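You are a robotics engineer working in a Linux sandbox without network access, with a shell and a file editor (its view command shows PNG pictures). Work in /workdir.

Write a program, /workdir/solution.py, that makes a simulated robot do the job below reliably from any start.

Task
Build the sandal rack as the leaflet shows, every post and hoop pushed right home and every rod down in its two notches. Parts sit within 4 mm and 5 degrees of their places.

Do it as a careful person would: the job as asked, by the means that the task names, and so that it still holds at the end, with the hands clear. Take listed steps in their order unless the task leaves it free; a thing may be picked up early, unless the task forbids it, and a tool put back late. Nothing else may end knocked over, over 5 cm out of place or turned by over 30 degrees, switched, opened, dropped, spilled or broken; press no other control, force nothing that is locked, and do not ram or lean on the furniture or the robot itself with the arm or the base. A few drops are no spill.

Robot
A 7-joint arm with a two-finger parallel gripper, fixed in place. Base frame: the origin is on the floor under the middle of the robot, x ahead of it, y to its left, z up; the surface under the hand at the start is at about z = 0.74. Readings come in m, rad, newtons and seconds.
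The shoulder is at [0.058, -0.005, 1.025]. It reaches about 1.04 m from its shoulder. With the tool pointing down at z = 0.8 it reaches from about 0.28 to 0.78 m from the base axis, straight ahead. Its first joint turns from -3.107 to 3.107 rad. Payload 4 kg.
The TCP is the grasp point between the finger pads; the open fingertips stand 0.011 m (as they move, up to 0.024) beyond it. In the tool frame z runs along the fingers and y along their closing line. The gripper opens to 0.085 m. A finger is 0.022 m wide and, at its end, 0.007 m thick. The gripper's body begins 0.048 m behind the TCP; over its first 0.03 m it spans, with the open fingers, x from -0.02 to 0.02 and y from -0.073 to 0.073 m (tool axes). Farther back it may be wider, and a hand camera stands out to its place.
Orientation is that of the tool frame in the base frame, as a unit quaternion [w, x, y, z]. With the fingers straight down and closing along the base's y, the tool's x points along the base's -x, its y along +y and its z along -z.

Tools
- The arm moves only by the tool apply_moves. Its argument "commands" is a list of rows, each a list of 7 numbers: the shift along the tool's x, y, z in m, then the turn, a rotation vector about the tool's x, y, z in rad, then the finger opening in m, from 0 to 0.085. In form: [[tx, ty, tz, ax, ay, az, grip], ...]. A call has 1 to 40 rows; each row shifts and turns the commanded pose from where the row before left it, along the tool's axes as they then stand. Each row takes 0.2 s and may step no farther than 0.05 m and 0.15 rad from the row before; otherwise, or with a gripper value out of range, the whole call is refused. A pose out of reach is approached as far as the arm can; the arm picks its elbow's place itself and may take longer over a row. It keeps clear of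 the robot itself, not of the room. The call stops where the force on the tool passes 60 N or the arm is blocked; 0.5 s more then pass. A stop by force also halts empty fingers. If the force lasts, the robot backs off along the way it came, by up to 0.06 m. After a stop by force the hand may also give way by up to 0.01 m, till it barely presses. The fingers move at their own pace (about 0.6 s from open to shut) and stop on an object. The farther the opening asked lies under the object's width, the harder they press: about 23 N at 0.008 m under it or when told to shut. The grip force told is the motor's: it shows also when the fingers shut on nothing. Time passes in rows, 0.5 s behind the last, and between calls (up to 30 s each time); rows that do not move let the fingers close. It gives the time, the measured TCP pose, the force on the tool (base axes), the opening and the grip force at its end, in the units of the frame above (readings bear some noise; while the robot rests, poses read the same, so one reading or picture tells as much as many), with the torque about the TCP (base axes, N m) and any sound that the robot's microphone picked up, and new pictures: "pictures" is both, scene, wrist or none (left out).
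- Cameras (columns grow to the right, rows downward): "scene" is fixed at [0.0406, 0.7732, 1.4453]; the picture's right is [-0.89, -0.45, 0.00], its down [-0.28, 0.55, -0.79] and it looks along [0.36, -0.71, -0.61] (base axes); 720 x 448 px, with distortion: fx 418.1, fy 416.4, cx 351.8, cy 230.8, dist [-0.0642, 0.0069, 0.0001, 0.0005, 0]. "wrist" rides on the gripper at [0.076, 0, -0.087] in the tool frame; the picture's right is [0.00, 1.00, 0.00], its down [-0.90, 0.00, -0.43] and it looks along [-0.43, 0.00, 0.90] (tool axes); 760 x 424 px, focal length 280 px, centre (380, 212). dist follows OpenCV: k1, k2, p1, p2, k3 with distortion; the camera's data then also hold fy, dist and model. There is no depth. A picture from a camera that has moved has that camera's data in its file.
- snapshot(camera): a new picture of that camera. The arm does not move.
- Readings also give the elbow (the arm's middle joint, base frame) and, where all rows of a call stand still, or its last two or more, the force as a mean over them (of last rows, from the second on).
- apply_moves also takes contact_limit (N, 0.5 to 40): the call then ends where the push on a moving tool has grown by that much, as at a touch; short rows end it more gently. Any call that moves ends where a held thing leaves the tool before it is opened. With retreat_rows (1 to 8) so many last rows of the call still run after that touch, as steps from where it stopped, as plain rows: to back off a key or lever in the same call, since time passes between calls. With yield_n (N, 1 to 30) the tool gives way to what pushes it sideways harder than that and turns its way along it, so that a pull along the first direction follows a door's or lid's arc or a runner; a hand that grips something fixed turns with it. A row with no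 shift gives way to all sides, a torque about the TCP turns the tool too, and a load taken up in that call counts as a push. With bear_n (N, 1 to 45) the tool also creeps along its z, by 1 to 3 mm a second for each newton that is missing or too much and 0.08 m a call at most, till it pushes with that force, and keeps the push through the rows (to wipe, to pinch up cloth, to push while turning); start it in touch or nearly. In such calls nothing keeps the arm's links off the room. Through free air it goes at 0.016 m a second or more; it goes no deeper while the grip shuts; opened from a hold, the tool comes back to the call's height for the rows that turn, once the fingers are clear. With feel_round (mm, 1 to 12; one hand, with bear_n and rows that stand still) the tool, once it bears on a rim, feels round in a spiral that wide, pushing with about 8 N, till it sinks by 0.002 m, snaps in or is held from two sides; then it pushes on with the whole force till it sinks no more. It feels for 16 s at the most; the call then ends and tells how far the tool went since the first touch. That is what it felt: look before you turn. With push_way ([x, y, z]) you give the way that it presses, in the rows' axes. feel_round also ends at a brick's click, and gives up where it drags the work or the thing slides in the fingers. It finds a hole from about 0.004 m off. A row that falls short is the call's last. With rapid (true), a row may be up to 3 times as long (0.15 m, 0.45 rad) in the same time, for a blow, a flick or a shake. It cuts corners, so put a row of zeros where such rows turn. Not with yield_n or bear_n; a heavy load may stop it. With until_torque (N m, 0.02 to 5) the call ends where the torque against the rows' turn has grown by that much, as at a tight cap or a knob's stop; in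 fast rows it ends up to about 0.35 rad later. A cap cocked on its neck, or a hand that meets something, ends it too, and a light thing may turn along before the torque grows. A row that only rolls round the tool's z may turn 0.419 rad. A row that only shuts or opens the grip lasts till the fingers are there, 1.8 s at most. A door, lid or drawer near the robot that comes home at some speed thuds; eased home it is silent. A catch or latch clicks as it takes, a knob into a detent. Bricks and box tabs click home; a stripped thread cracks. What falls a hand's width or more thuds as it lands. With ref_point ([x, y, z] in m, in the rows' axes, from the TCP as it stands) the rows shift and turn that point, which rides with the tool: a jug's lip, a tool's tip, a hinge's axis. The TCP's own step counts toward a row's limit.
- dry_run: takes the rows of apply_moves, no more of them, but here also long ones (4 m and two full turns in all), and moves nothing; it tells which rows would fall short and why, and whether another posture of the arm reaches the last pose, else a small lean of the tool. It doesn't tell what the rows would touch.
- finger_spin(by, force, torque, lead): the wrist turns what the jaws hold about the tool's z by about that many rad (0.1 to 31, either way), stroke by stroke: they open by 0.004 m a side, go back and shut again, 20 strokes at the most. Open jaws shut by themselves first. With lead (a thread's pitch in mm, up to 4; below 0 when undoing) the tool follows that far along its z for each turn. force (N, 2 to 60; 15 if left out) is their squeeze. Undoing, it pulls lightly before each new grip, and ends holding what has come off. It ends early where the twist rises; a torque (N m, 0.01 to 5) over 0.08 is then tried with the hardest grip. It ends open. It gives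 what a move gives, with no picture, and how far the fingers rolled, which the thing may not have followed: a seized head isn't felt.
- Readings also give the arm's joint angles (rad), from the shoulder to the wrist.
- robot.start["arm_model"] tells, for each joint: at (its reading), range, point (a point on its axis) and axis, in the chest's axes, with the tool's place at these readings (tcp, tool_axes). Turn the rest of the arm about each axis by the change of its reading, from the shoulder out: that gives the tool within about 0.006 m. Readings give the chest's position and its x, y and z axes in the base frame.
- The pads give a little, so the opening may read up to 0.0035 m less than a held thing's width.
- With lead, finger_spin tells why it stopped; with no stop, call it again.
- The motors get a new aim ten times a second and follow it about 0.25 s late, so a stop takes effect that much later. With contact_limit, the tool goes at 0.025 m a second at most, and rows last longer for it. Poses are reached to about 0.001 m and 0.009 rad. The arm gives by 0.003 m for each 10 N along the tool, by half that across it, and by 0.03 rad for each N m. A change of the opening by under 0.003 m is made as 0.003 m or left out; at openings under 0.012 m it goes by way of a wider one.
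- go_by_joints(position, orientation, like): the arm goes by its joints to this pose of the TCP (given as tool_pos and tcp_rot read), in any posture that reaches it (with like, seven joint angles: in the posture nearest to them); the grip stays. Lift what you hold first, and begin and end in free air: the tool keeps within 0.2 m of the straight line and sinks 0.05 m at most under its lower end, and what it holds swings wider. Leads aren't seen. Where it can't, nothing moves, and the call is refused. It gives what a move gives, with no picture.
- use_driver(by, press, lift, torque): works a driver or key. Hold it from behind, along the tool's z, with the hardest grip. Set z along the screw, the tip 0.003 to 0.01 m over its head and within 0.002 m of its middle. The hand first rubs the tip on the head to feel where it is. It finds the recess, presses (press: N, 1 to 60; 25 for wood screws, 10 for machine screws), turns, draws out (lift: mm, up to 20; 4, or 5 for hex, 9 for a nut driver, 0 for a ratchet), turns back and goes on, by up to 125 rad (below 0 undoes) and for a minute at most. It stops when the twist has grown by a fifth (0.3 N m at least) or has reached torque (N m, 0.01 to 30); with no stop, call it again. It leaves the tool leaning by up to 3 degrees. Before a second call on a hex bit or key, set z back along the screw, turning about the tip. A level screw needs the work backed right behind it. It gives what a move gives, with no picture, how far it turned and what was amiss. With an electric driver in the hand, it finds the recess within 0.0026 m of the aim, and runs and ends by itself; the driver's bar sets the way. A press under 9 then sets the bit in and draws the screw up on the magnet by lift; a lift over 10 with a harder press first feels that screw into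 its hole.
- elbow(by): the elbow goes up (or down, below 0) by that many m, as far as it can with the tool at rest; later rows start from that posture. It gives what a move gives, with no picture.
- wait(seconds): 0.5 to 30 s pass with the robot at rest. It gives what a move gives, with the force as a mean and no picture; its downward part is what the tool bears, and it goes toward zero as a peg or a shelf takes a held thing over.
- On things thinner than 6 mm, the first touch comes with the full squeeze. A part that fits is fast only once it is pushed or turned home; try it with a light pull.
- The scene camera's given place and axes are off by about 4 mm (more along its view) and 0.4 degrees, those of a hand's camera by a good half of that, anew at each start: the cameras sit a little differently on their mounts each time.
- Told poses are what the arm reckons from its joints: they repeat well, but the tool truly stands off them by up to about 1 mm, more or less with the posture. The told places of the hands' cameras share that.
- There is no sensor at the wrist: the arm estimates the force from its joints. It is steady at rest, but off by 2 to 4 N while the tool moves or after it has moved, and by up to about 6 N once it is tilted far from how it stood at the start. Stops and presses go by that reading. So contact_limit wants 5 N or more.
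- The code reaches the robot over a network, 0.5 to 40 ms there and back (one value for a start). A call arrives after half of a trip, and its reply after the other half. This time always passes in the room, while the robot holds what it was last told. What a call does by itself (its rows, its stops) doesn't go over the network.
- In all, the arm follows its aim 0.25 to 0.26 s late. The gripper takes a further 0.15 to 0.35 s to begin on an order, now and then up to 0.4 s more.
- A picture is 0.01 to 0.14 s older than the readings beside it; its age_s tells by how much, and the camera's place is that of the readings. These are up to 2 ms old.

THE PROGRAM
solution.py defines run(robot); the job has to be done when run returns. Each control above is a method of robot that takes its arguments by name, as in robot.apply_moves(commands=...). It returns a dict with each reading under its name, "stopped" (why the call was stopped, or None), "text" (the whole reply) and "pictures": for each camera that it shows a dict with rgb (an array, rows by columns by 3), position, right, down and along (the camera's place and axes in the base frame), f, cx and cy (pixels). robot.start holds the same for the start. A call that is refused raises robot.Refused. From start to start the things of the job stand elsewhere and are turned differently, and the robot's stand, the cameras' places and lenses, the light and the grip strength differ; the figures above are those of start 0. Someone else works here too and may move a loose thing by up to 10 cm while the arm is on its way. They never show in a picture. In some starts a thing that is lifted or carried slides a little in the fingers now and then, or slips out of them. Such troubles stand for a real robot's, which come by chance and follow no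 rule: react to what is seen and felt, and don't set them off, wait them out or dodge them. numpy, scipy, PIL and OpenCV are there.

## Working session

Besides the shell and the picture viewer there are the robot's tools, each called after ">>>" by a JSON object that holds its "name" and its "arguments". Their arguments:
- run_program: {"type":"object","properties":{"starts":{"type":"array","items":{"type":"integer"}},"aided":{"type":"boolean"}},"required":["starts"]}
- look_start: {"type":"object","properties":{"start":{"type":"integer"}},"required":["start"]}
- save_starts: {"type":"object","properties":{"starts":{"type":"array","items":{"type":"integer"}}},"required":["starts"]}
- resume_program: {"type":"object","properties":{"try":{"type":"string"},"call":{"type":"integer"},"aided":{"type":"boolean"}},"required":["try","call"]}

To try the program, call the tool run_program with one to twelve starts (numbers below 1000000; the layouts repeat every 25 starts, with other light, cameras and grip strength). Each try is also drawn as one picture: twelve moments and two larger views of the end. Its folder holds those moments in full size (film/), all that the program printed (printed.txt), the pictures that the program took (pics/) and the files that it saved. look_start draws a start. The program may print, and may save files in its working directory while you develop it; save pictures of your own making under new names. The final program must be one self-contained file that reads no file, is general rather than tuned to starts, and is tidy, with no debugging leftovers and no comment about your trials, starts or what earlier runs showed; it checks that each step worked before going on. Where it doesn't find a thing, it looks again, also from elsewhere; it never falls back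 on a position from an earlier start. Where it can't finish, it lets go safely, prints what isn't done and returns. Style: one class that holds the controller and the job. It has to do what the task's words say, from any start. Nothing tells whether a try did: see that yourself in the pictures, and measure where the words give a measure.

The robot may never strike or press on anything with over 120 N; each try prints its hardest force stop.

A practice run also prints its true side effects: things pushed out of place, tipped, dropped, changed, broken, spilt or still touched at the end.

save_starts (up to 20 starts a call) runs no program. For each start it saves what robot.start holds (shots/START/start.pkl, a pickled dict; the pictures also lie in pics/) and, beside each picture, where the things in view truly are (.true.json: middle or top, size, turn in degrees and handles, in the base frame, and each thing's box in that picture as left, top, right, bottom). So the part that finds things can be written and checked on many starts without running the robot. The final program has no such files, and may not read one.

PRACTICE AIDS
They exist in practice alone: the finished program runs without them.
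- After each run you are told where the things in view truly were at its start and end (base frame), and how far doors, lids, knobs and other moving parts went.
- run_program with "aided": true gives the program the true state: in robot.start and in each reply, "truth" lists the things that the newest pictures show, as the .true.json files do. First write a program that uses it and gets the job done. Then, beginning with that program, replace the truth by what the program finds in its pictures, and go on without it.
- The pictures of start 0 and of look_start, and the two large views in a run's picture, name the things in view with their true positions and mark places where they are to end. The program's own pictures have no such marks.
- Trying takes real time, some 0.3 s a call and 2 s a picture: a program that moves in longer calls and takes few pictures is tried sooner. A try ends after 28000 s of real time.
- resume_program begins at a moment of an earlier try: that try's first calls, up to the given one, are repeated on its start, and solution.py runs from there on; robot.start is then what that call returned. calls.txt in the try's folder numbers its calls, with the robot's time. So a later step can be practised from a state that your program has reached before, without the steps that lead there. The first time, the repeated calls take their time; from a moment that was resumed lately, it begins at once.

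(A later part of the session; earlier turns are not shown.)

```bash
cd /workdir; cat src/a_head.py src/b_move.py
```

```text
"""Builds the sandal rack in the leaflet's order: 4 posts, 2 rails, 3 rods, the same again, 2 hoops.

All parts are found with the wrist camera by matching their outlines. A part is measured where it
lies, again in the fingers before it is fitted, and once more after it has been let go.
Poses are 4 x 4 matrices in metres. A part's own x runs along its length.
"""
from itertools import product
from types import SimpleNamespace as Record

import cv2
import numpy as np
from numpy.linalg import inv, norm
from scipy.optimize import least_squares
from scipy.spatial.transform import Rotation

MM, PI, BOTH = 0.001, np.pi, (-1, 1)
X, Y, Z = np.eye(3)


# -------------------------------------------------------------------- geometry

def pose(shift=(0, 0, 0), turn=(0, 0, 0)):
    T = np.eye(4)
    T[:3, :3] = cv2.Rodrigues(np.array(turn, float))[0]
    T[:3, 3] = shift
    return T


def rotvec(T):
    return Rotation.from_matrix(T[:3, :3]).as_rotvec()


def moved(T, points):
    return np.asarray(points) @ T[:3, :3].T + T[:3, 3]


def raised(T, height):
    return pose(height * Z) @ T


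def unit(v):
    return v / np.maximum(norm(v, axis=-1, keepdims=True), 1e-12)


def swing(a, b):
    """The shortest turn from one direction to another, as a rotation vector."""
    return unit(np.cross(a, b)) * np.arctan2(norm(np.cross(a, b)), np.dot(a, b))


def circle(centre, axis, radius, count=32):
    """Points of a circle, and the directions from its centre to them."""
    u = unit(np.cross(axis, Y))
    angle = np.linspace(0, 2 * PI, count, endpoint=False)[:, None]
    spokes = np.cos(angle) * u + np.sin(angle) * np.cross(axis, u)
    return centre + radius * spokes, spokes


def lathe(centre, axis, profile):
    """Points of a turned solid; the profile lists (way along the axis, radius)."""
    return np.vstack([circle(centre + way * axis, axis, r)[0] for way, r in profile])


def block(xs, ys, zs, bevel=0.0):
    corners = np.array(list(product(xs, ys, zs)), float)
    inward = -np.sign(corners - corners.mean(0)) * bevel
    return np.vstack([corners + inward * (1 - keep) for keep in np.eye(3)]) if bevel else corners


def skin(box):
    """Points all over a box."""
    points = block(*(np.linspace(a, b, int((b - a) / 0.009) + 2) for a, b in box.T))
    return points[((points == box[0]) | (points == box[1])).any(1)]


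def distances(points, boxes):
    """How far each point lies outside the nearest box."""
    return norm(points[:, None] - np.clip(points[:, None], boxes[:, 0], boxes[:, 1]), axis=2).min(1)


DOWN, UPRIGHT = pose(turn=PI * X), pose(turn=-PI / 2 * Y)

# -------------------------------------------------------------------- the arm

SHOULDER, UPPER_ARM, FOREARM, HAND = np.array((0.06, 0, 1.025)), 0.4208, 0.3143, 0.3095
NEAREST, FARTHEST, OPEN = 0.245, 0.722, 0.085


def from_polar(radius, bearing, height, lean_x=0.0, lean_y=0.0, spin=0.0):
    """A tool pose as seen from the shoulder; with no spin the camera faces away from the robot."""
    arm = pose(SHOULDER * (1, 1, 0), bearing * Z) @ pose((radius, 0, height), (lean_x, lean_y, 0))
    return arm @ pose(turn=spin * Z) @ DOWN


def to_polar(T):
    x, y, _ = T[:3, 3] - SHOULDER
    local = pose(turn=-np.arctan2(y, x) * Z) @ T @ DOWN
    lean = swing(Z, local[:3, 2])
    return np.array((np.hypot(x, y), np.arctan2(y, x), T[2, 3], *lean[:2], rotvec(pose(turn=-lean) @ local)[2]))


def wrist_of(T):
    return T[:3, 3] - HAND * T[:3, 2] - SHOULDER


def within_reach(T):
    """The pose, shifted on the level toward the robot or away from it as far as the arm needs."""
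    wrist = wrist_of(T)
    level = wrist * (1, 1, 0)
    low, high = (np.sqrt(max(limit ** 2 - wrist[2] ** 2, 0.03)) for limit in (NEAREST, FARTHEST))
    return pose(unit(level) * np.clip(norm(level), low, high) - level) @ T


def posture(T):
    """With the elbow up: where it is, from the shoulder, and the three angles of the wrist."""
    wrist = wrist_of(T)
    reach, side = norm(wrist), unit(np.cross(Z, wrist))
    along = (UPPER_ARM ** 2 - FOREARM ** 2 + reach ** 2) / (2 * reach)
    elbow = (along * wrist + np.sqrt(max(UPPER_ARM ** 2 - along ** 2, 0)) * np.cross(wrist, side)) / reach
    forearm = unit(wrist - elbow)
    R = np.array((np.cross(forearm, side), -side, forearm)) @ T[:3, :3]
    return elbow, (np.arctan2(-R[1, 2], -R[0, 2]), np.arccos(min(R[2, 2], 1)), np.arctan2(-R[2, 1], R[2, 0]))


def tip_reach(gap):
    """How far the fingertips stand beyond the TCP; they swing forward as they close."""
    return np.sqrt(0.0575 ** 2 - (gap / 2 - 0.0057) ** 2) - 0.0333


def hand_boxes(gap):
    """Fingers and links, then palm, wrist and camera, as boxes in the tool frame."""
    tip, half = tip_reach(gap) / MM, gap / 2 / MM
    knuckle = half + 31
    steps = [(11, half, half + 8, 0, 10), (11, half, half + 12, 10, 22), (11, half, half + 18, 22, 38),
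             (15, half + 1, half + 26, 38, 45), (20, min(half, 30), knuckle + 1, 45, 60),
             (20, min(half, 18), max(knuckle, (knuckle + 68) / 2), 60, 75), (20, 6, max(knuckle, 67), 75, 105)]
    boxes = [((-w, min(i * a, i * b), tip - top), (w, max(i * a, i * b), tip - low))
             for w, a, b, low, top in steps for i in BOTH]
    boxes += [((-31, -38, -85), (31, 38, -63)), ((-44, -44, -310), (44, 44, -85)),
              ((44, -24, -125), (104, 24, -72)), ((44, -48, -190), (85, 48, -145))]
    return np.array(boxes) * MM


# -------------------------------------------------------------------- the kit, in mm and degrees

# Colour weights that tell an edge's inner side from its outer one. Chrome may differ in any way.
TEAL, DARK, LIGHT = (-0.8, 0.56, 0.24), (-0.58, -0.58, -0.58), (0, 1, 0)
SHEEN, CHROME = (-0.3, 0, 0.95), (0, 0, 0)
SOCKETS = [np.array((160 * i, 85 * j, 0)) for i, j in product(BOTH, BOTH)]
STAND_HOLES = [np.array((x, 27 * j, 0)) for x, j in product((-75, -25, 25, 75), BOTH)]
NOTCHES = (-50, 0, 50)


def shape(solids, rims=(), creases=(), spacing=0.015, **traits):
    """A kind of thing: convex solids (points, colour), and the sharp edges on its faces.

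    A rim is (centre, face normal, radius, colour); a crease is (one end, other end, outward).
    """
    marks = []
    for centre, face, radius, colour in rims:
        marks += [(p * MM, out, face, colour) for p, out in zip(*circle(centre, face, radius, 40))]
    for one, other, out in creases:
        marks += [(p * MM, out, Z, DARK) for p in np.linspace(one, other, 8)]
    solids = [(points * MM, colour) for points, colour in solids]
    boxes = np.array([(points.min(0), points.max(0)) for points, _ in solids])
    return Record(solids=solids, marks=np.array(marks, float).reshape(-1, 4, 3), spacing=spacing, boxes=boxes,
                  skin=np.vstack([skin(box) for box in boxes]), **traits)


def lying(height, *rolls):
    return [pose(height * MM * Z, np.radians(roll) * X) for roll in rolls]


def handling(count, width, rolls, feet, tops, *families):
    """How a part is handled: its symmetries, where it rests and is pressed, and its grasps.

    A family of grasps is four tables of costs: for the place along the part, for how far the
    fingertips go past its axis, and for the hand's pitch along the part and its roll across it.
    """
    grasps = []
    for family in families:
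        for choice in product(*(table.items() for table in family)):
            (along, bite, pitch, roll), costs = zip(*choice)
            pitch = np.radians(pitch)
            tips = pose(MM * (along * X + np.sign(np.cos(pitch)) * (11 * abs(np.sin(pitch)) - bite) * Z))
            hand = pose(turn=np.radians(roll) * X) @ pose(turn=pitch * Y) @ DOWN @ pose(-tip_reach(width * MM) * Z)
            grasps.append(Record(tool=tips @ hand, cost=sum(costs), opening=(width + 20 + abs(roll)) * MM))
    twins = [pose(turn=flip * Z) @ pose(turn=2 * PI * k / rolls * X) for flip in (0, PI) for k in range(rolls)]
    return dict(count=count, width=width * MM, twins=twins, grasps=grasps,
                feet=np.array(feet) * MM, tops=np.array(tops) * MM)


def either_way(costs):
    return {i * value: cost for value, cost in costs.items() for i in BOTH}


def make_kit():
    tray = np.vstack([lathe((182 * i, 107 * j, 0), Z, ((1, 8), (13, 8))) for i, j in product(BOTH, BOTH)])
    post = ((-60, 6.2), (-52, 8), (52, 8), (60, 6.2))
    rail = [block((i * a, i * b), (-13, 13), (foot, 22), 0.8)
            for i in BOTH for a, b, foot in ((6.5, 43.5, -4), (56.5, 74, -4), (72, 98, -22))]
    bend = [circle((60 + 25 * np.sin(a), 0, 25 * np.cos(a) - 25), (np.cos(a), 0, -np.sin(a)), 8)[0]
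            for a in np.linspace(0, PI / 2, 6)] + [lathe(85 * X, Z, ((-62, 8), (-70, 6.2)))]
    rings = [ring * (-1, 1, 1) for ring in bend[::-1]] + bend
    straight, pitches = {0: 0}, either_way({0: 0, 12: 0.2, 24: 0.4, 36: 0.6, 48: 0.8})
    return {
        "base": shape(
            [(tray, DARK)] + [(lathe(c, Z, ((5, 13), (31, 13))), TEAL) for c in SOCKETS],
            [(c + 31 * Z, Z, r, colour) for c in SOCKETS for r, colour in ((13.1, LIGHT), (8, DARK))],
            spacing=0.04, rests=lying(0, 0), play=(0.004, 0.004, 0, 0, 0, 0.015)),
        "post": shape(
            [(lathe(0, X, post), CHROME)], [(60 * i * X, i * X, 6.2, CHROME) for i in BOTH],
            rests=[raised(UPRIGHT, 0.066)] + lying(10, 0), play=(0.003, 0.003, 0.003, 0, 0.02, 0.02),
            **handling(8, 16, 16, [-60 * X], [60 * X],
                       ({22: 0}, {11: 0}, {90: 0, 78: 1, 102: 1}, straight),
                       ({26: 2}, {17: 0}, dict.fromkeys((54, 66, 114, 126), 0), straight),
                       ({40: 6}, {6: 0}, dict.fromkeys((30, 45, 55, 125, 135, 150), 0), straight))),
        "rail": shape(
            [(points, TEAL) for points in rail + [block((-74, 74), (-13, 13), (-4, 12), 0.8)]],
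            [((85 * i, 0, 22 * j), j * Z, 8.1, DARK) for i, j in product(BOTH, BOTH)],
            [((n + 6.5 * i, -10, 22), (n + 6.5 * i, 10, 22), i * X) for n in NOTCHES for i in BOTH],
            rests=lying(22, 0, 180) + lying(13, 90, -90), play=(0.003, 0.003, 0.002, 0.005, 0.005, 0.02),
            **handling(4, 26, 1, [(85 * i, 0, -22) for i in BOTH], [(68 * i, 0, 22) for i in BOTH],
                       (either_way({0: 0, 25: 2, 40: 4}), {5: 0, -3: 1, -10: 3}, pitches,
                        either_way({0: 0, 12: 4, 24: 6})))),
        "rod": shape(
            [(lathe(0, X, ((-176.5, 6), (176.5, 6))), SHEEN)]
            + [(lathe(0, i * X, ((176.5, 9), (183.5, 9), (184.5, 8))), DARK) for i in BOTH],
            spacing=0.03, rests=lying(15, 0), play=(0.004, 0.003, 0.003, 0, 0.02, 0.02),
            **handling(6, 12, 30, [160 * i * X for i in BOTH], [160 * i * X for i in BOTH],
                       (either_way({0: 0, 20: 3}), {10: 0, 6.5: 1}, pitches, straight))),
        "hoop": shape(
            [(np.vstack(pair), TEAL) for pair in zip(rings, rings[1:])],
            rests=lying(76, 0) + lying(9, 90, -90), play=(0.003, 0.003, 0.003, 0.03, 0.01, 0.02),
            **handling(2, 16, 1, [(85 * i, 0, -70) for i in BOTH], [(55 * i, 0, 8) for i in BOTH],
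                       (straight, {20: 0, 6: 3}, pitches, either_way({0: 0, 10: 0.5, 20: 1, 45: 3})))),
        "eight posts": shape(
            [(lathe(c + 66 * Z, Z, ((-36, 8),) + post[2:]), CHROME) for c in STAND_HOLES],
            [(c + 126 * Z, Z, 6.2, CHROME) for c in STAND_HOLES],
            rests=lying(0, 0), play=(0.002, 0.002, 0.001, 0, 0, 0.03)),
        "post stand": shape([(block((-100, 100), (-52, 52), (0, 30)), CHROME)]),
        "hoop stand": shape([(block((-110, 110), (-25, 25), (-76, -52)), CHROME)]),
    }


def make_steps():
    """The leaflet: for each step the kind of part, how deep it sinks in, and its places on the base."""
    steps = []
    for tier in (0, 124):
        steps += [("post", 20 if tier else 26, [pose(MM * (c + (65 + tier) * Z)) @ UPRIGHT for c in SOCKETS]),
                  ("rail", 20, [pose(MM * (160 * i * X + (127 + tier) * Z), PI / 2 * Z) for i in BOTH]),
                  ("rod", 10, [pose(MM * (n * Y + (145 + tier) * Z)) for n in NOTCHES])]
    return steps + [("hoop", 20, [pose(MM * (160 * i * X + 323 * Z), PI / 2 * Z) for i in BOTH])]


SL, WT, TOL, FAR = 1.0, 0.15, 0.9, 0.24
KIT, STEPS = make_kit(), make_steps()
CELL, CHART_CORNER, CHART_SIZE = 0.002, (0.1, -0.95), (430, 900)
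PECKS = [(0, 0)] + [p[:2] for k in (1, 2) for p in circle(0, Z, 0.0014 * k, 6 * k)[0]]
SURVEY = ((0.42, 1.0), (0.45, 0.5), (0.66, 0.4), (0.47, 0), (0.45, -0.5), (0.68, -0.45), (0.72, -0.8), (0.52, -1.05))


class RackBuilder:
    """Drives the arm and builds the rack. A step that fails raises RuntimeError with the reason."""

    def __init__(self, robot):
        self.robot = robot
        self.random = np.random.default_rng(0)
        self.mount, self.camera_seats = np.eye(4), []
        self.table, self.jaws, self.rounds = 0.74, OPEN, -1
        self.things, self.base, self.held = [], None, None
        self.slots = [Record(step=step, kind=kind, depth=depth * MM, place=place, part=None)
                      for step, (kind, depth, places) in enumerate(STEPS, 2) for place in places]
        self.read(robot.start)

    # ---------------------------------------------------------------- moving

    def read(self, reply):
        self.tool = pose(reply["tool_pos"], Rotation.from_quat(np.roll(reply["tcp_rot"], -1)).as_rotvec())
        self.gap, self.stopped, self.elbow = reply["finger_gap"], reply["stopped"], reply["elbow"] - SHOULDER
        picture = (reply.get("pictures") or {}).get("wrist")
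        if picture:
            axes = np.transpose([picture[name] for name in ("right", "down", "along")])
            told = pose(picture["position"], rotvec(axes))
            self.camera_seats.append(inv(self.tool) @ told)
            self.tool = told @ inv(np.mean(self.camera_seats, 0))
            image = cv2.GaussianBlur(picture["rgb"].astype(np.float32), (0, 0), 0.7)
            self.view = Record(told=told, tool=self.tool, image=image, level=float(np.median(image)), f=picture["f"],
                               centre=np.array((picture["cx"], picture["cy"])) - 0.5, gap=self.gap,
                               size=np.array(image.shape[1::-1]), held=self.held)

    def send(self, poses, look=False, **options):
        """Runs the tool through the poses, and notices if the part in the fingers is gone."""
        steps = [inv(a) @ b for a, b in zip([self.tool] + poses, poses + poses[-1:])]
        rows = [[*step[:3, 3].tolist(), *rotvec(step).tolist(), float(self.jaws)] for step in steps]
        for k in range(0, len(rows), 40):
            self.read(self.robot.apply_moves(commands=rows[k:k + 40], pictures="wrist" if look else "none", **options))
            if self.stopped:
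                break
        if self.held and self.gap < KIT[self.held.kind].width / 2:
            part, self.held = self.held, None
            raise RuntimeError(f"a {part.kind} slipped out of the fingers")

    def line(self, target, step=0.03):
        shift, turn = (target - self.tool)[:3, 3], rotvec(inv(self.tool) @ target)
        count = int(max(norm(shift) / step, norm(turn) / 0.1)) + 1
        return [pose(shift * k / count) @ self.tool @ pose(turn=turn * k / count) for k in range(1, count + 1)]

    def move(self, poses, look=False):
        """A move through free air."""
        self.send(poses, look)
        if norm((self.tool - poses[-1])[:3, 3]) > 0.02:
            raise RuntimeError(f"the arm fell short ({self.stopped})")

    def probe(self, target, force, step=0.002, look=False):
        """A slow move that ends at a touch."""
        self.send(self.line(target, step), look, contact_limit=force)

    def set_jaws(self, gap, look=False):
        self.jaws = gap
        self.send([self.tool], look)

    def settle(self, target, points):
        """Corrects the arm's small errors until these points of the tool frame are where they should be."""
        self.move(self.line(target, 0.012))
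        for _ in range(4):
            errors = moved(target, points) - moved(self.tool, points)
            if abs(errors[:, :2]).max() < 0.0006:
                break
            middle = moved(self.tool, points).mean(0)
            change = pose(middle + 0.8 * errors.mean(0), 0.6 * rotvec(target @ inv(self.tool))) @ pose(-middle)
            self.move([change @ self.tool])

    def travel(self, target):
        """Goes up, round above everything at the smaller of the two radii, and down; then takes a picture."""
        start, end = to_polar(self.tool), to_polar(target)
        middle = [start + (end - start) * share for share in np.linspace(0, 1, 5)]
        corners = np.vstack([block(*box.T) for box in hand_boxes(self.gap)])
        if self.held:
            corners = np.vstack([corners, moved(self.held.grip, KIT[self.held.kind].skin)])
        hang = max(q[2] - moved(from_polar(*q), corners)[:, 2].min() for q in middle)
        height = max(self.skyline() + 0.035 + hang, min(start[2], end[2]))
        stops = np.array((start, start, start, end, end, end))
        stops[1:5, 2], stops[2:4, 0] = height, min(start[0], end[0])
        stops[[1, 4], 2] = np.maximum(height, (start[2], end[2]))
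        poses = [self.tool]
        for a, b in zip(stops, stops[1:]):
            poses += [within_reach(from_polar(*q)) for q in np.linspace(a, b, 120)]
        path = poses[:1]
        for T in poses:
            step = inv(path[-1]) @ T
            if norm(step[:3, 3]) > 0.03 or norm(rotvec(step)) > 0.09:
                path.append(T)
        self.move(path[1:] + poses[-1:], look=True)
        sag = posture(self.tool)[0][2] - self.elbow[2]
        if sag > 0.015:
            self.read(self.robot.elbow(by=float(sag)))
            self.move(self.line(poses[-1]), look=True)
        return self.view

    def unfold(self):
        """Brings the arm into the elbow-up posture in which its wrist can turn far either way."""
        bearing = float(to_polar(self.tool)[1])
        T = from_polar(0.45, bearing, max(1.1, self.skyline() + 0.1))
        orientation = np.roll(Rotation.from_matrix(T[:3, :3]).as_quat(), 1)
        self.read(self.robot.go_by_joints(position=T[:3, 3].tolist(), orientation=orientation.tolist(),
                                          like=[bearing, 0.4, 0, 1.2, 0, 1.5, 0]))
```

```bash
cd /workdir; cat src/c_see.py src/d_find.py
```

```text
    # ---------------------------------------------------------------- measuring in pictures

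    def camera(self, view):
        return view.told @ self.mount

    @staticmethod
    def pixels(view, points):
        """Where points of the camera's own frame lie in its picture."""
        return points[..., :2] / np.maximum(points[..., 2:], 1e-4) * view.f + view.centre

    @staticmethod
    def behind(boxes, eye, points):
        """Which points have one of the boxes between them and the eye."""
        ray = (points - eye)[:, None]
        ray = np.where(abs(ray) < 1e-9, 1e-9, ray)
        a, b = (boxes[:, 0] - eye) / ray, (boxes[:, 1] - eye) / ray
        enter, leave = np.minimum(a, b).max(2), np.maximum(a, b).min(2)
        return ((enter < leave) & (enter < 1) & (enter > 0)).any(1)

    def silhouette(self, form, eye):
        """Edge points of a shape as seen from the eye: place, outward normal and colour of each."""
        edges, cones = [], []
        for (points, colour), (low, high) in zip(form.solids, form.boxes):
            nearest = np.clip(eye, low, high) - eye + 1e-9
            axis = unit(nearest)
            side = unit(np.cross(axis, (0.31, 0.57, 0.76)))
            rays = points - eye
            flat = rays @ np.c_[side, np.cross(axis, side)] / np.maximum(rays @ axis, 1e-4)[:, None]
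            loop = cv2.convexHull((flat * 1000).astype(np.float32), returnPoints=False)[:, 0]
            corner = rays[np.r_[loop, loop[0]]]
            normals = unit(np.cross(corner[:-1], corner[1:]))
            normals *= -np.sign(normals @ rays.mean(0))[:, None]
            run = np.r_[0, np.cumsum(norm(np.diff(corner, axis=0), axis=1))]
            at = np.arange(0.0005, run[-1], min(form.spacing * max(norm(nearest), 0.08), run[-1] / 40))
            k = np.searchsorted(run, at) - 1
            places = eye + corner[k] + unit(corner[k + 1] - corner[k]) * (at - run[k])[:, None]
            if colour == SHEEN:  # from afar, only the bright core of a thin shaft shows
                places, colour = (places - 0.0015 * normals[k], SHEEN) if norm(nearest) > FAR else (places, CHROME)
            edges.append(np.stack([places, normals[k], np.tile(colour, (len(k), 1))], 1))
            cones.append(normals)
        owner = np.repeat(np.arange(len(edges)), [len(e) for e in edges])
        edges = np.vstack(edges)
        outside = edges[:, 0] + 0.001 * edges[:, 1]
        keep = np.ones(len(edges), bool)
        for k, (_, colour) in enumerate(form.solids):
            covered = (((outside - eye) @ cones[k].T).max(1) < 0) & (owner != k)
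            alike = (edges[:, 2] == colour).all(1)
            if not alike.all():
                covered &= alike | self.behind(form.boxes[k:k + 1], eye, outside)
            keep &= ~covered
        place, out, face, colour = form.marks.transpose(1, 0, 2)
        normals = unit(np.cross(np.cross(face, out), place - eye))
        normals *= np.sign((normals * out).sum(1))[:, None]
        facing = (unit(eye - place) * face).sum(1) > 0.25
        return np.vstack([edges[keep], np.stack([place, normals, colour], 1)[facing]])

    def edge_profiles(self, part, T, view, width):
        """For each visible edge point of a part at pose T: how strong an edge lies how far off it."""
        camera = self.camera(view)
        to_camera = inv(camera) @ T
        rough = self.pixels(view, moved(to_camera, KIT[part.kind].skin[::3]))
        if not ((rough > 0) & (rough < view.size)).all(1).any():
            return None
        edges = self.silhouette(KIT[part.kind], inv(to_camera)[:3, 3])
        spots = self.pixels(view, moved(to_camera, edges[:, 0]))
        edges = edges[((spots > 3) & (spots < view.size - 4)).all(1)]
        world = moved(T, edges[:, 0] + 0.001 * edges[:, 1])
        hidden = np.zeros(len(edges), bool)
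        covers = [(view.tool, hand_boxes(view.gap)[:-3])]
        covers += [(other.pose, KIT[other.kind].boxes) for other in self.things
                   if other is not part and other is not view.held]
        if view.held and view.held is not part:
            covers.append((view.tool @ view.held.grip, KIT[view.held.kind].boxes))
        for where, boxes in covers:
            back = inv(where)
            hidden |= self.behind(boxes, moved(back, camera[:3, 3]), moved(back, world))
        place, normal, colour = edges[~hidden].transpose(1, 0, 2)
        if not len(place):
            return None
        seen, across = moved(to_camera, place), (normal @ to_camera[:3, :3].T)[:, :2]
        spots, way = self.pixels(view, seen), unit(across)
        grid = spots[:, None] + np.arange(-2 * width - 1, 2 * width + 2)[:, None] / 2 * way[:, None]
        left, right = (cv2.remap(view.image, (grid + way[:, None, ::-1] * (i, -i) * 0.7).astype(np.float32), None,
                                 cv2.INTER_CUBIC, borderMode=cv2.BORDER_REPLICATE) for i in BOTH)
        tones = (left + right) / 2
        fall, slant = tones[:, :-2] - tones[:, 2:], (left - right)[:, 1:-1]
        tinted = (fall @ colour[:, :, None] - abs(slant @ colour[:, :, None]) * SL)[..., 0]
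        strength = np.where(colour.any(1)[:, None], tinted, norm(fall, axis=2) - norm(slant, axis=2) * SL)
        strength = np.maximum(strength, 0) / (tones[:, 1:-1].mean(2) + 0.25 * view.level)
        gain = normal * (view.f / seen[:, 2] / norm(across, axis=1))[:, None]
        return Record(place=place, gain=gain, strength=strength.astype(np.float32), spots=spots, way=way,
                      hidden=hidden.sum())

    @staticmethod
    def nearest_edges(strength):
        """Offset in pixels of the best edge near the middle of each profile, and its weight."""
        middle = strength.shape[1] // 2
        inner, rows = strength[:, 1:-1], np.arange(len(strength))
        peaks = inner * ((inner >= strength[:, :-2]) & (inner > strength[:, 2:]))
        k = (peaks * np.exp(-((np.arange(1, 2 * middle) - middle) / 4.0) ** 2)).argmax(1)
        a, b, c = (strength[rows, k + i] for i in range(3))
        offset = (k + 1 - middle + np.clip(0.5 * (a - c) / np.minimum(a - 2 * b + c, -1e-9), -1, 1)) / 2
        return offset, np.clip((peaks[rows, k] - 0.015) / 0.06, 0, 1)

    def fit(self, part, views, play=None, start=None, riders=()):
        """Moves a part's model onto its edges in the views; gives the pose and the share of edges found.

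        play is how far it may be off along and about its own axes. For the held part, the pose and the
        play are in the tool frame. riders are slots whose parts move with it and lend it their edges.
        """
        held = part is self.held
        first = start if start is not None else part.grip if held else part.pose
        frame = np.eye(4) if held else first
        members = [(part, np.eye(4))] + [(slot.part, slot.place) for slot in riders]
        play, x, T, quality = np.array(play or KIT[part.kind].play), np.zeros(6), first, 0.0
        for width in (30, 10, 3, 3, 3):
            slope, strength, hidden = [], [], 0
            for (member, place), view in product(members, views):
                edges = self.edge_profiles(member, view.tool @ T if held else T @ place, view, width)
                if edges:
                    local = inv(frame) @ T @ place
                    gain = edges.gain @ local[:3, :3].T
                    slope.append(np.c_[gain, np.cross(moved(local, edges.place), gain)] * play)
                    strength.append(edges.strength)
                    hidden += edges.hidden
            if sum(map(len, slope)) < 20:
                return first, 0.0
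            slope, strength = np.vstack(slope), np.vstack(strength)
            if width > 3:
                x = x + self.search(slope, strength, x, width / 30)
            else:
                offset, weight = self.nearest_edges(strength)
                change = np.zeros(6)
                for _ in range(4):
                    w = weight / (1 + ((offset - slope @ change) / 0.6) ** 2) ** 2
                    change = np.linalg.solve(slope.T * w @ slope + np.eye(6), slope.T * w @ offset - x)
                x = x + change
                quality = np.sum((weight > WT) & (abs(offset - slope @ change) < TOL)) / (len(slope) + 0.15 * hidden)
            T = frame @ pose((x * play)[:3], (x * play)[3:]) @ inv(frame) @ first
        return T, quality

    def search(self, slope, strength, x, scale):
        """Annealed random search for the change of pose that puts most edge points on edges."""
        pick = self.random.permutation(len(slope))[:500]
        slope, merit = slope[pick].astype(np.float32), strength[pick] ** 2
        merit = merit / (merit + 0.06 ** 2)
        merit[:, [0, -1]] = 0
        length, rows = merit.shape[1], np.arange(len(merit))
        typical = np.percentile(norm(slope, axis=1), 80)
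        best = np.zeros((1, 6))
        for size in scale * 0.5 ** np.arange(5):
            soft = cv2.GaussianBlur(merit, (0, 1), float(np.clip(0.4 * size * typical, 1, 6)))
            tries = best[self.random.integers(len(best), size=900)] + self.random.normal(size=(900, 6)) * size
            tries = np.vstack([best, tries])
            index = np.clip(2 * tries.astype(np.float32) @ slope.T + length / 2, 0, length - 1).astype(np.int32)
            score = soft[rows, index].mean(1) - 0.002 * ((tries + x) ** 2).sum(1)
            best = tries[np.argsort(-score)[:12]]
        return best[0]

    def solve_mount(self, views):
        """Finds how the camera really sits on the hand from views of the base from all round."""
        base, matches = self.base, []
        for view in views:
            T, quality = self.fit(base, [view], (0.004, 0.004, 0.003, 0.005, 0.005, 0.01))
            edges = self.edge_profiles(base, T, view, 3)
            if quality > 0.5:
                offset, weight = self.nearest_edges(edges.strength)
                on_socket = (weight > 0.5) & (abs(offset) < 1) & (edges.place[:, 2] > 0.03)
                spots = edges.spots + offset[:, None] * edges.way
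                matches.append((view, edges.place[on_socket], spots[on_socket], edges.way[on_socket]))
        if len(matches) < 4:
            return False
        spread = np.array((0.003, 0.003, 0.004, 0.006, 0.006, 0.006, 1, 1, 0.01, 0.002, 0.002, 1))

        def misfit(x):
            mount, T = pose(x[:3], x[3:6]), base.pose @ pose(x[6:9], x[9:])
            errors = [((self.pixels(v, moved(inv(v.told @ mount) @ T, place)) - spots) * way).sum(1)
                      for v, place, spots, way in matches]
            return np.concatenate(errors + [0.5 * x / spread])

        result = least_squares(misfit, np.zeros(12), loss="soft_l1", f_scale=0.5, x_scale="jac")
        if np.percentile(abs(result.fun), 85) > 0.9:
            return False
        x = result.x
        self.mount, base.pose = pose(x[:3], x[3:6]), base.pose @ pose(x[6:9], (0, 0, x[11]))
        self.table = base.pose[2, 3]
        return True


    # ---------------------------------------------------------------- finding things

    def cue(self, view, colour):
        """How teal, dark or shiny each pixel is; and its weight, which is nil on the hand."""
        red, green, blue = view.image.transpose(2, 0, 1)
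        if colour == TEAL:
            value = ((green - red) / (green + red + 0.1 * view.level) - 0.04) / 0.1
        elif colour == DARK:
            value = np.minimum(0.2 - (red - blue) / (red + blue + 1), 1 - red / np.percentile(red, 75)) / 0.1
        else:
            value = cv2.morphologyEx(np.log(blue + 0.1 * view.level), cv2.MORPH_TOPHAT, np.ones((25, 25))) / 0.5
        weight = np.outer(*(np.hanning(n) ** 0.5 for n in view.size[::-1])).astype(np.float32)
        for box in hand_boxes(view.gap)[:-3]:
            spots = self.pixels(view, moved(inv(self.camera(view)) @ view.tool, block(*box.T)))
            cv2.fillConvexPoly(weight, cv2.convexHull(np.clip(spots, -5000, 5000).astype(np.int32)), 0)
        return np.dstack([np.clip(value, 0, 1) * weight, weight])

    def chart(self, views, cues, height):
        """The views' cues laid onto a level plane, as a map from above."""
        total = 0
        for view, cue in zip(views, cues):
            back = inv(self.camera(view))
            lens = np.array([(view.f, 0, view.centre[0]), (0, view.f, view.centre[1]), (0, 0, 1)])
            warp = lens @ np.c_[back[:3, :2] * CELL, moved(back, (*CHART_CORNER, height))]
            total = total + cv2.warpPerspective(cue, warp, CHART_SIZE, flags=cv2.INTER_LINEAR | cv2.WARP_INVERSE_MAP)
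        return total[..., 0] / (total[..., 1] + 0.1)

    def guesses(self, kind, views):
        """Poses at which the map from above resembles the top of a part, the likeliest first."""
        colour = KIT[kind].solids[0][1]
        cues, found = [self.cue(view, colour) for view in views], []
        for rest in KIT[kind].rests:
            solids = [moved(rest, points) for points, own in KIT[kind].solids if own == colour]
            top = max(points[:, 2].max() for points in solids)
            tops = [points[points[:, 2] > top - 0.009, :2] / CELL for points in solids]
            chart = self.chart(views, cues, self.table + top - 0.002)
            radius = int(norm(np.vstack(tops), axis=1).max()) + 8
            best, heading = np.zeros_like(chart), np.zeros_like(chart)
            for yaw in np.arange(0, PI, 3 / (radius - 8)):
                inside = np.zeros((2 * radius + 1,) * 2, np.float32)
                for outline in filter(len, tops):
                    corners = (outline @ pose(turn=(0, 0, yaw))[:2, :2].T + radius) * 16
                    cv2.fillConvexPoly(inside, cv2.convexHull(corners.round().astype(np.int32)), 1, shift=4)
                around = cv2.dilate(inside, np.ones((11, 11))) - cv2.dilate(inside, np.ones((3, 3)))
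                score = cv2.filter2D(chart, -1, inside / inside.sum() - around / around.sum())
                heading[score > best] = yaw
                best = np.maximum(best, score)
            for row, column in np.argwhere((best > 0.2) & (best == cv2.dilate(best, np.ones((11, 11))))):
                place = (*(CHART_CORNER + CELL * np.array((column, row))), self.table)
                found.append((best[row, column], pose(place, (0, 0, heading[row, column])) @ rest))
        return sorted(found, key=lambda item: -item[0])

    def find(self, kind, views, count, poses=None):
        """Adds up to so many things of a kind, where its outline fits well and nothing known lies."""
        def vacant(T):
            parts = [thing for thing in self.things if hasattr(KIT[thing.kind], "grasps")]
            return all(distances(moved(inv(p.pose), [T[:3, 3]]), KIT[p.kind].boxes)[0] > 0.004 for p in parts)

        if poses is None:
            poses = [T for _, T in self.guesses(kind, views)] if count > 0 else []
        matches, found = [], []
        for T in list(filter(vacant, poses))[:300 if kind == "post" else 10 + 8 * count]:
            thing = Record(kind=kind, pose=T, views=views, failures=0, quality=1)
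            for _ in range(2):
                if thing.quality > 0.35:
                    thing.pose, thing.quality = self.fit(thing, views)
            matches.append(thing)
        for thing in sorted(matches, key=lambda match: -match.quality):
            if len(found) < count and thing.quality > 0.55 and vacant(thing.pose):
                found.append(thing)
                self.things.append(thing)
        return found

    def forget(self, thing):
        self.things = [other for other in self.things if other is not thing]

    def loose(self, kind):
        return [t for t in self.things if t.kind == kind and all(slot.part is not t for slot in self.slots)]

    def missing(self, kind):
        return KIT[kind].count - sum(thing.kind == kind for thing in self.things)

    def look_round(self):
        """Pictures of the whole table, each time from slightly other places."""
        self.rounds += 1
        shift = np.sin(2.4 * self.rounds)
        height = max(self.table + 0.31, self.skyline() + 0.08)
        self.jaws = 0 if self.held else OPEN
        stations = SURVEY if to_polar(self.tool)[1] > 0 else SURVEY[::-1]
        return [self.travel(from_polar(radius - 0.03 * abs(shift), bearing + 0.15 * shift, height, 0, -0.44))
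                for radius, bearing in stations]

    def find_base(self):
        """Finds the base, and on it how the camera sits; gives the pictures of the table."""
        views = self.look_round()
        for _, guess in self.guesses("base", views)[:2]:
            self.base = Record(kind="base", pose=guess)
            self.base.pose, self.things = self.fit(self.base, views)[0], [self.base]
            radius, bearing = to_polar(self.base.pose @ DOWN)[:2]
            near = [self.travel(from_polar(radius, bearing, self.table + height, spin=spin))
                    for spin, height in ((2.2, 0.22), (0.75, 0.19), (-0.75, 0.19), (-2.2, 0.22))]
            if self.solve_mount(near + views) and self.solve_mount(near + views):
                return views
        self.base = None
        raise RuntimeError("the base was not found")

    def take_stock(self):
        """Looks over the table, keeps what still lies where it lay, and searches for the rest."""
        if self.base:
            views = self.look_round()
            self.measure_rack(views, search=True)
        else:
            views = self.find_base()
        if self.missing("post") == KIT["post"].count:
            for pattern in self.find("eight posts", views, 1):
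                pattern.kind = "post stand"
                self.find("post", views, 8, [pattern.pose @ pose(MM * c) @ KIT["post"].rests[0] for c in STAND_HOLES])
        for kind in ("hoop", "rail", "rod", "post"):
            for part in self.loose(kind):
                (part.pose, quality), part.views = self.fit(part, views), views
                if quality < 0.5:
                    self.forget(part)
            for part in self.find(kind, views, self.missing(kind)):
                if kind == "hoop" and part.pose[2, 2] > 0.9:
                    self.things.append(Record(kind="hoop stand", pose=part.pose))

    def measure_rack(self, views, search=False):
        """Measures the base together with the rails on it. It slides easily, so this is done often."""
        rails = [slot for slot in self.slots if slot.part and slot.kind == "rail"]
        T, quality = self.fit(self.base, views, riders=rails)
        if quality < 0.5 and search:
            starts = [guess @ twin for _, guess in self.guesses("base", views)[:3] for twin in KIT["rail"].twins]
            starts = [start for start in starts if start[:3, 0] @ T[:3, 0] > 0]
            fits = [self.fit(self.base, views, start=start, riders=rails) for start in starts]
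            T, quality = max(fits + [(T, quality)], key=lambda result: result[1])
        if quality < 0.45:
            raise RuntimeError("the base is not where it was")
        self.base.pose = T
        for slot in self.slots:
            if slot.part:
                slot.part.pose = T @ slot.place
```

```bash
cd /workdir; cat src/e_plan.py src/f_job.py src/z_tail.py
```

```text
    # ---------------------------------------------------------------- choosing grasps

    def obstacles(self, but=None):
        clouds = [moved(thing.pose, KIT[thing.kind].skin) for thing in self.things if thing is not but]
        return np.vstack(clouds + [self.table * Z])

    def skyline(self):
        return max(self.obstacles()[:, 2].max(), self.table + 0.13)

    @staticmethod
    def strain(T, lift):
        """How awkward it is for the arm to reach a tool pose and to rise from it; infinite if it can't."""
        reach = [norm(wrist_of(T) + height * Z) for height in (0, lift)]
        if min(reach) < NEAREST or max(reach) > FARTHEST or T[2, 2] > -0.45:
            return np.inf
        twist, bend, roll = posture(T)[1]
        if abs(twist) > 1.7 or not 0.2 < bend < 1.95 or abs(roll) > 2.6:
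            return np.inf
        margins = np.array(((max(reach) - 0.68) / 0.05, (0.3 - min(reach)) / 0.06, (0.5 - bend) / 0.2))
        return 6 * (1 + T[2, 2]) + 0.1 * roll ** 2 + twist ** 2 + (np.maximum(margins, 0) ** 2).sum()

    def crowding(self, T, gap, cloud):
        """A cost for how near the hand and the arm come to anything; infinite if they would touch it."""
        boxes = hand_boxes(gap)
        if min(moved(T, block(*box.T))[:, 2].min() for box in boxes) < self.table + 0.0015:
            return np.inf
        local = moved(inv(T), cloud)
        near = ((local > boxes.min((0, 1)) - 0.015) & (local < boxes.max((0, 1)) + 0.015)).all(1)
        room = distances(local[near], boxes).min(initial=1)
        joints, high = (0 * Z, posture(T)[0], wrist_of(T)), cloud[cloud[:, 2] > self.table + 0.1] - SHOULDER
        for a, b in zip(joints, joints[1:]):
            share = np.clip((high - a) @ (b - a) / norm(b - a) ** 2, 0, 1)
            room = min(room, (norm(high - a - np.outer(share, b - a), axis=1).min(initial=1) - 0.06) / 3)
        return np.inf if room < 0.0015 else max(0.015 / room - 1, 0)

    def placing(self, slot, grip, gap, cloud, bound=np.inf):
        """The best of the equal ways to set a held part in its slot: cost, and its pose on the base."""
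        options = []
        for twin in KIT[slot.kind].twins:
            tool = self.base.pose @ slot.place @ twin @ inv(grip)
            options.append((self.strain(tool, slot.depth + 0.04), slot.place @ twin, tool))
        best = (bound, None)
        for cost, place, tool in sorted(options, key=lambda option: option[0]):
            if cost < best[0]:
                best = min(best, (cost + self.crowding(tool, gap, cloud), place), key=lambda option: option[0])
        return best

    def plan_grasp(self, parts, slot):
        """Of all grasps on these parts, the easiest one both to take and to fit."""
        options = []
        for part in parts:
            cloud = self.obstacles(but=part)
            for twin, grasp in product(KIT[part.kind].twins, KIT[part.kind].grasps):
                cost = grasp.cost + 3 * part.failures + self.strain(part.pose @ twin @ grasp.tool, 0.14)
                options.append(Record(cost=cost, part=part, twin=twin, grasp=grasp, cloud=cloud))
        best, least = None, np.inf
        for plan in sorted(options, key=lambda option: option.cost):
            if plan.cost >= least:
                break
            cost = plan.cost + self.crowding(plan.part.pose @ plan.twin @ plan.grasp.tool, plan.grasp.opening, plan.cloud)
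            if cost < least:
                grip = self.squeezed(slot.kind, inv(plan.grasp.tool))
                extra, place = self.placing(slot, grip, plan.grasp.opening, plan.cloud, least - cost)
                if place is not None:
                    best, least = plan, cost + extra
        if not best:
            raise RuntimeError(f"no {slot.kind} lies where it can be taken")
        return best

    @staticmethod
    def squeezed(kind, grip):
        """How a part sits in the tool frame once the flat pads have centred and straightened it."""
        grip = pose(-grip[1, 3] * Y) @ grip
        axis = grip[:3, 1] if kind == "rail" else grip[:3, 0]
        straight = axis * Y if kind == "rail" else axis * (1, 0, 1)
        return pose(grip[:3, 3], swing(axis, straight)) @ pose(-grip[:3, 3]) @ grip

    # ---------------------------------------------------------------- handling a part

    @staticmethod
    def backed_off(tool, way):
        """A pose upward from a grasp, along the faces of the pads."""
        return pose(way * unit(Z - tool[2, 1] * tool[:3, 1])) @ tool

    def take(self, slot):
        """Picks a part for the slot, after making sure that it still lies where it was seen."""
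        parts = self.loose(slot.kind)
        in_the_way = [p for p in parts if (abs((inv(self.base.pose) @ p.pose)[:2, 3]) < (0.19, 0.115)).all()]
        plan = self.plan_grasp(in_the_way or parts, slot)
        part, form = plan.part, KIT[slot.kind]
        part.pose = part.pose @ plan.twin
        self.jaws = plan.grasp.opening
        view = self.travel(self.backed_off(part.pose @ plan.grasp.tool, 0.07))
        seen, quality = self.fit(part, [view], tuple(np.array(form.play) / 3))
        if quality < 0.4 or norm((seen - part.pose)[:2, 3]) > 0.005:
            raise RuntimeError(f"a {part.kind} is not where it was")
        part.pose = self.fit(part, part.views + [view, view])[0]
        part.failures += 1
        grasp = part.pose @ plan.grasp.tool
        for _ in range(2):
            self.probe(grasp, 8, 0.005)
            if not self.stopped:
                break
        if norm((self.tool - grasp)[:3, 3]) > 0.005:
            raise RuntimeError(f"the hand met something on its way to a {part.kind}")
        if self.stopped:
            self.move([raised(self.tool, 0.003)])
        self.set_jaws(0, look=True)
        if abs(self.gap - form.width) > plan.grasp.opening - form.width - 0.016:
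            self.set_jaws(plan.grasp.opening)
            raise RuntimeError(f"the fingers missed a {part.kind}")
        part.grip = self.squeezed(part.kind, inv(self.tool) @ part.pose)
        self.held = part
        self.forget(part)
        self.probe(raised(self.tool, 0.04), 30, 0.004, look=True)

    def measure_grip(self):
        """Finds the held part in the last picture: it may have slid or swung between the pads."""
        part = self.held
        if part.kind == "rod":
            return
        loll = 0.1 if part.kind == "hoop" else 0.01
        best, quality = self.fit(part, [self.view], (0.0005, 0.0005, 0.001, loll / 2, 0.005, 0.005))
        quality += 0.05
        for slide, swung in product((-0.008, 0, 0.008, 0.016, 0.024), (-0.2, 0, 0.2)):
            start = pose(-slide * self.tool[2, :3] * (1, 0, 1), swung * Y) @ part.grip
            grip, score = self.fit(part, [self.view], (0.002, 0.0005, 0.003, loll, 0.06, 0.005), start)
            if score > quality:
                best, quality = grip, score
        if quality > 0.4:
            part.grip = best
        return quality

    def errors(self, slot, T, points):
        """How far points of a part at pose T are from where they belong."""
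        return moved(T, points) - moved(self.base.pose @ slot.place, points)

    def tool_over(self, slot, height, offset=(0, 0)):
        return pose((*offset, height)) @ self.base.pose @ slot.place @ inv(self.held.grip)

    def insert(self, slot):
        """Lines the held part up with its slot, feels for the way in, and pushes it home."""
        part, feet = self.held, KIT[slot.kind].feet
        _, place = self.placing(slot, part.grip, KIT[part.kind].width + 0.02, self.obstacles())
        if place is None:
            raise RuntimeError(f"the {part.kind} is held in a way in which it can't be fitted")
        slot.place = place
        views = [self.travel(self.tool_over(slot, slot.depth + 0.04))]
        self.measure_grip()
        self.measure_rack(views)
        self.move(self.line(self.tool_over(slot, slot.depth + 0.012), 0.012), look=True)
        self.measure_grip()
        self.measure_rack(views + [self.view])
        for offset in PECKS:
            self.settle(self.tool_over(slot, slot.depth + 0.003, offset), moved(part.grip, feet))
            self.probe(raised(self.tool, -0.011), 5, look=True)
            self.measure_grip()
            if self.errors(slot, self.tool @ part.grip, feet)[:, 2].max() < slot.depth - 0.004:
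                break
            self.move(self.line(raised(self.tool, 0.006)))
        else:
            raise RuntimeError(f"a {part.kind} would not go in")
        proud = self.errors(slot, self.tool @ part.grip, feet)[:, 2].mean()
        self.probe(raised(self.tool, -proud - 0.007), 5 if part.kind == "rod" else 12, 0.003, look=True)

    def let_go(self):
        part, self.held = self.held, None
        part.pose = self.tool @ part.grip
        self.things.append(part)
        self.set_jaws(KIT[part.kind].width + 0.02)
        self.move(self.line(self.backed_off(self.tool, 0.06), 0.015), look=True)
        return part

    def inspect(self, slot, part):
        """Measures a fitted part from two sides; gives how far it is aside and how far it stands proud."""
        form, first = KIT[part.kind], self.view
        top = moved(self.base.pose @ slot.place, form.tops).mean(0)
        radius, bearing, height = to_polar(pose(top) @ DOWN)[:3]
        spin = to_polar(self.tool)[5]
        part.views = [first, self.travel(from_polar(radius, bearing, height + 0.1, spin=spin - np.sign(spin) * PI / 2))]
        self.measure_rack(part.views)
        part.pose, quality = self.fit(part, part.views, start=self.base.pose @ slot.place)
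        if quality < 0.45:
            raise RuntimeError(f"a {part.kind} did not stay in its place")
        errors = self.errors(slot, part.pose, form.tops)
        return norm(errors[:, :2].mean(0)), errors[:, 2].max()

    def press(self, part):
        """Pushes on the top of a part with the closed fingertips."""
        self.jaws = 0
        for top in moved(part.pose, KIT[part.kind].tops):
            touch = from_polar(*to_polar(pose(top + tip_reach(0) * Z) @ DOWN)[:3])
            self.travel(raised(touch, 0.01))
            self.probe(raised(touch, -0.03), 35)
            self.move(self.line(raised(self.tool, 0.04), 0.015), look=True)

    def fill(self, slot):
        if not self.held:
            self.take(slot)
        self.insert(slot)
        part = self.let_go()
        aside, proud = self.inspect(slot, part)
        if proud > 0.002 and aside < 0.004 and part.kind != "rod":
            self.press(part)
            aside, proud = self.inspect(slot, part)
        if aside > 0.0035 or proud > 0.003:
            raise RuntimeError(f"a {part.kind} sits {aside / MM:.0f} mm aside and {proud / MM:.0f} mm high")
        slot.part = part

    # ---------------------------------------------------------------- the job

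    def put_back(self):
        """Sets the held part down where it came from."""
        self.travel(raised(self.held.pose @ inv(self.held.grip), 0.06))
        self.measure_grip()
        target = self.held.pose @ inv(self.held.grip)
        self.settle(raised(target, 0.03), moved(self.held.grip, KIT[self.held.kind].feet))
        self.probe(raised(self.tool, -0.033), 6, 0.003)
        self.let_go()

    def build(self):
        """Fills slot after slot. After a setback, and at the end, it looks at everything anew."""
        setbacks, known = 0, False
        self.unfold()
        while setbacks < 6:
            try:
                if self.held and setbacks > 1:
                    self.put_back()
                if not known:
                    self.take_stock()
                slot = next((slot for slot in self.slots if not slot.part), None)
                if not slot:
                    return
                self.fill(slot)
                setbacks, known = 0, not all(slot.part for slot in self.slots)
            except (RuntimeError, self.robot.Refused) as trouble:
                print(f"Setback: {trouble}.")
                setbacks, known = setbacks + 1, False


def run(robot):
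    RackBuilder(robot).build()
```

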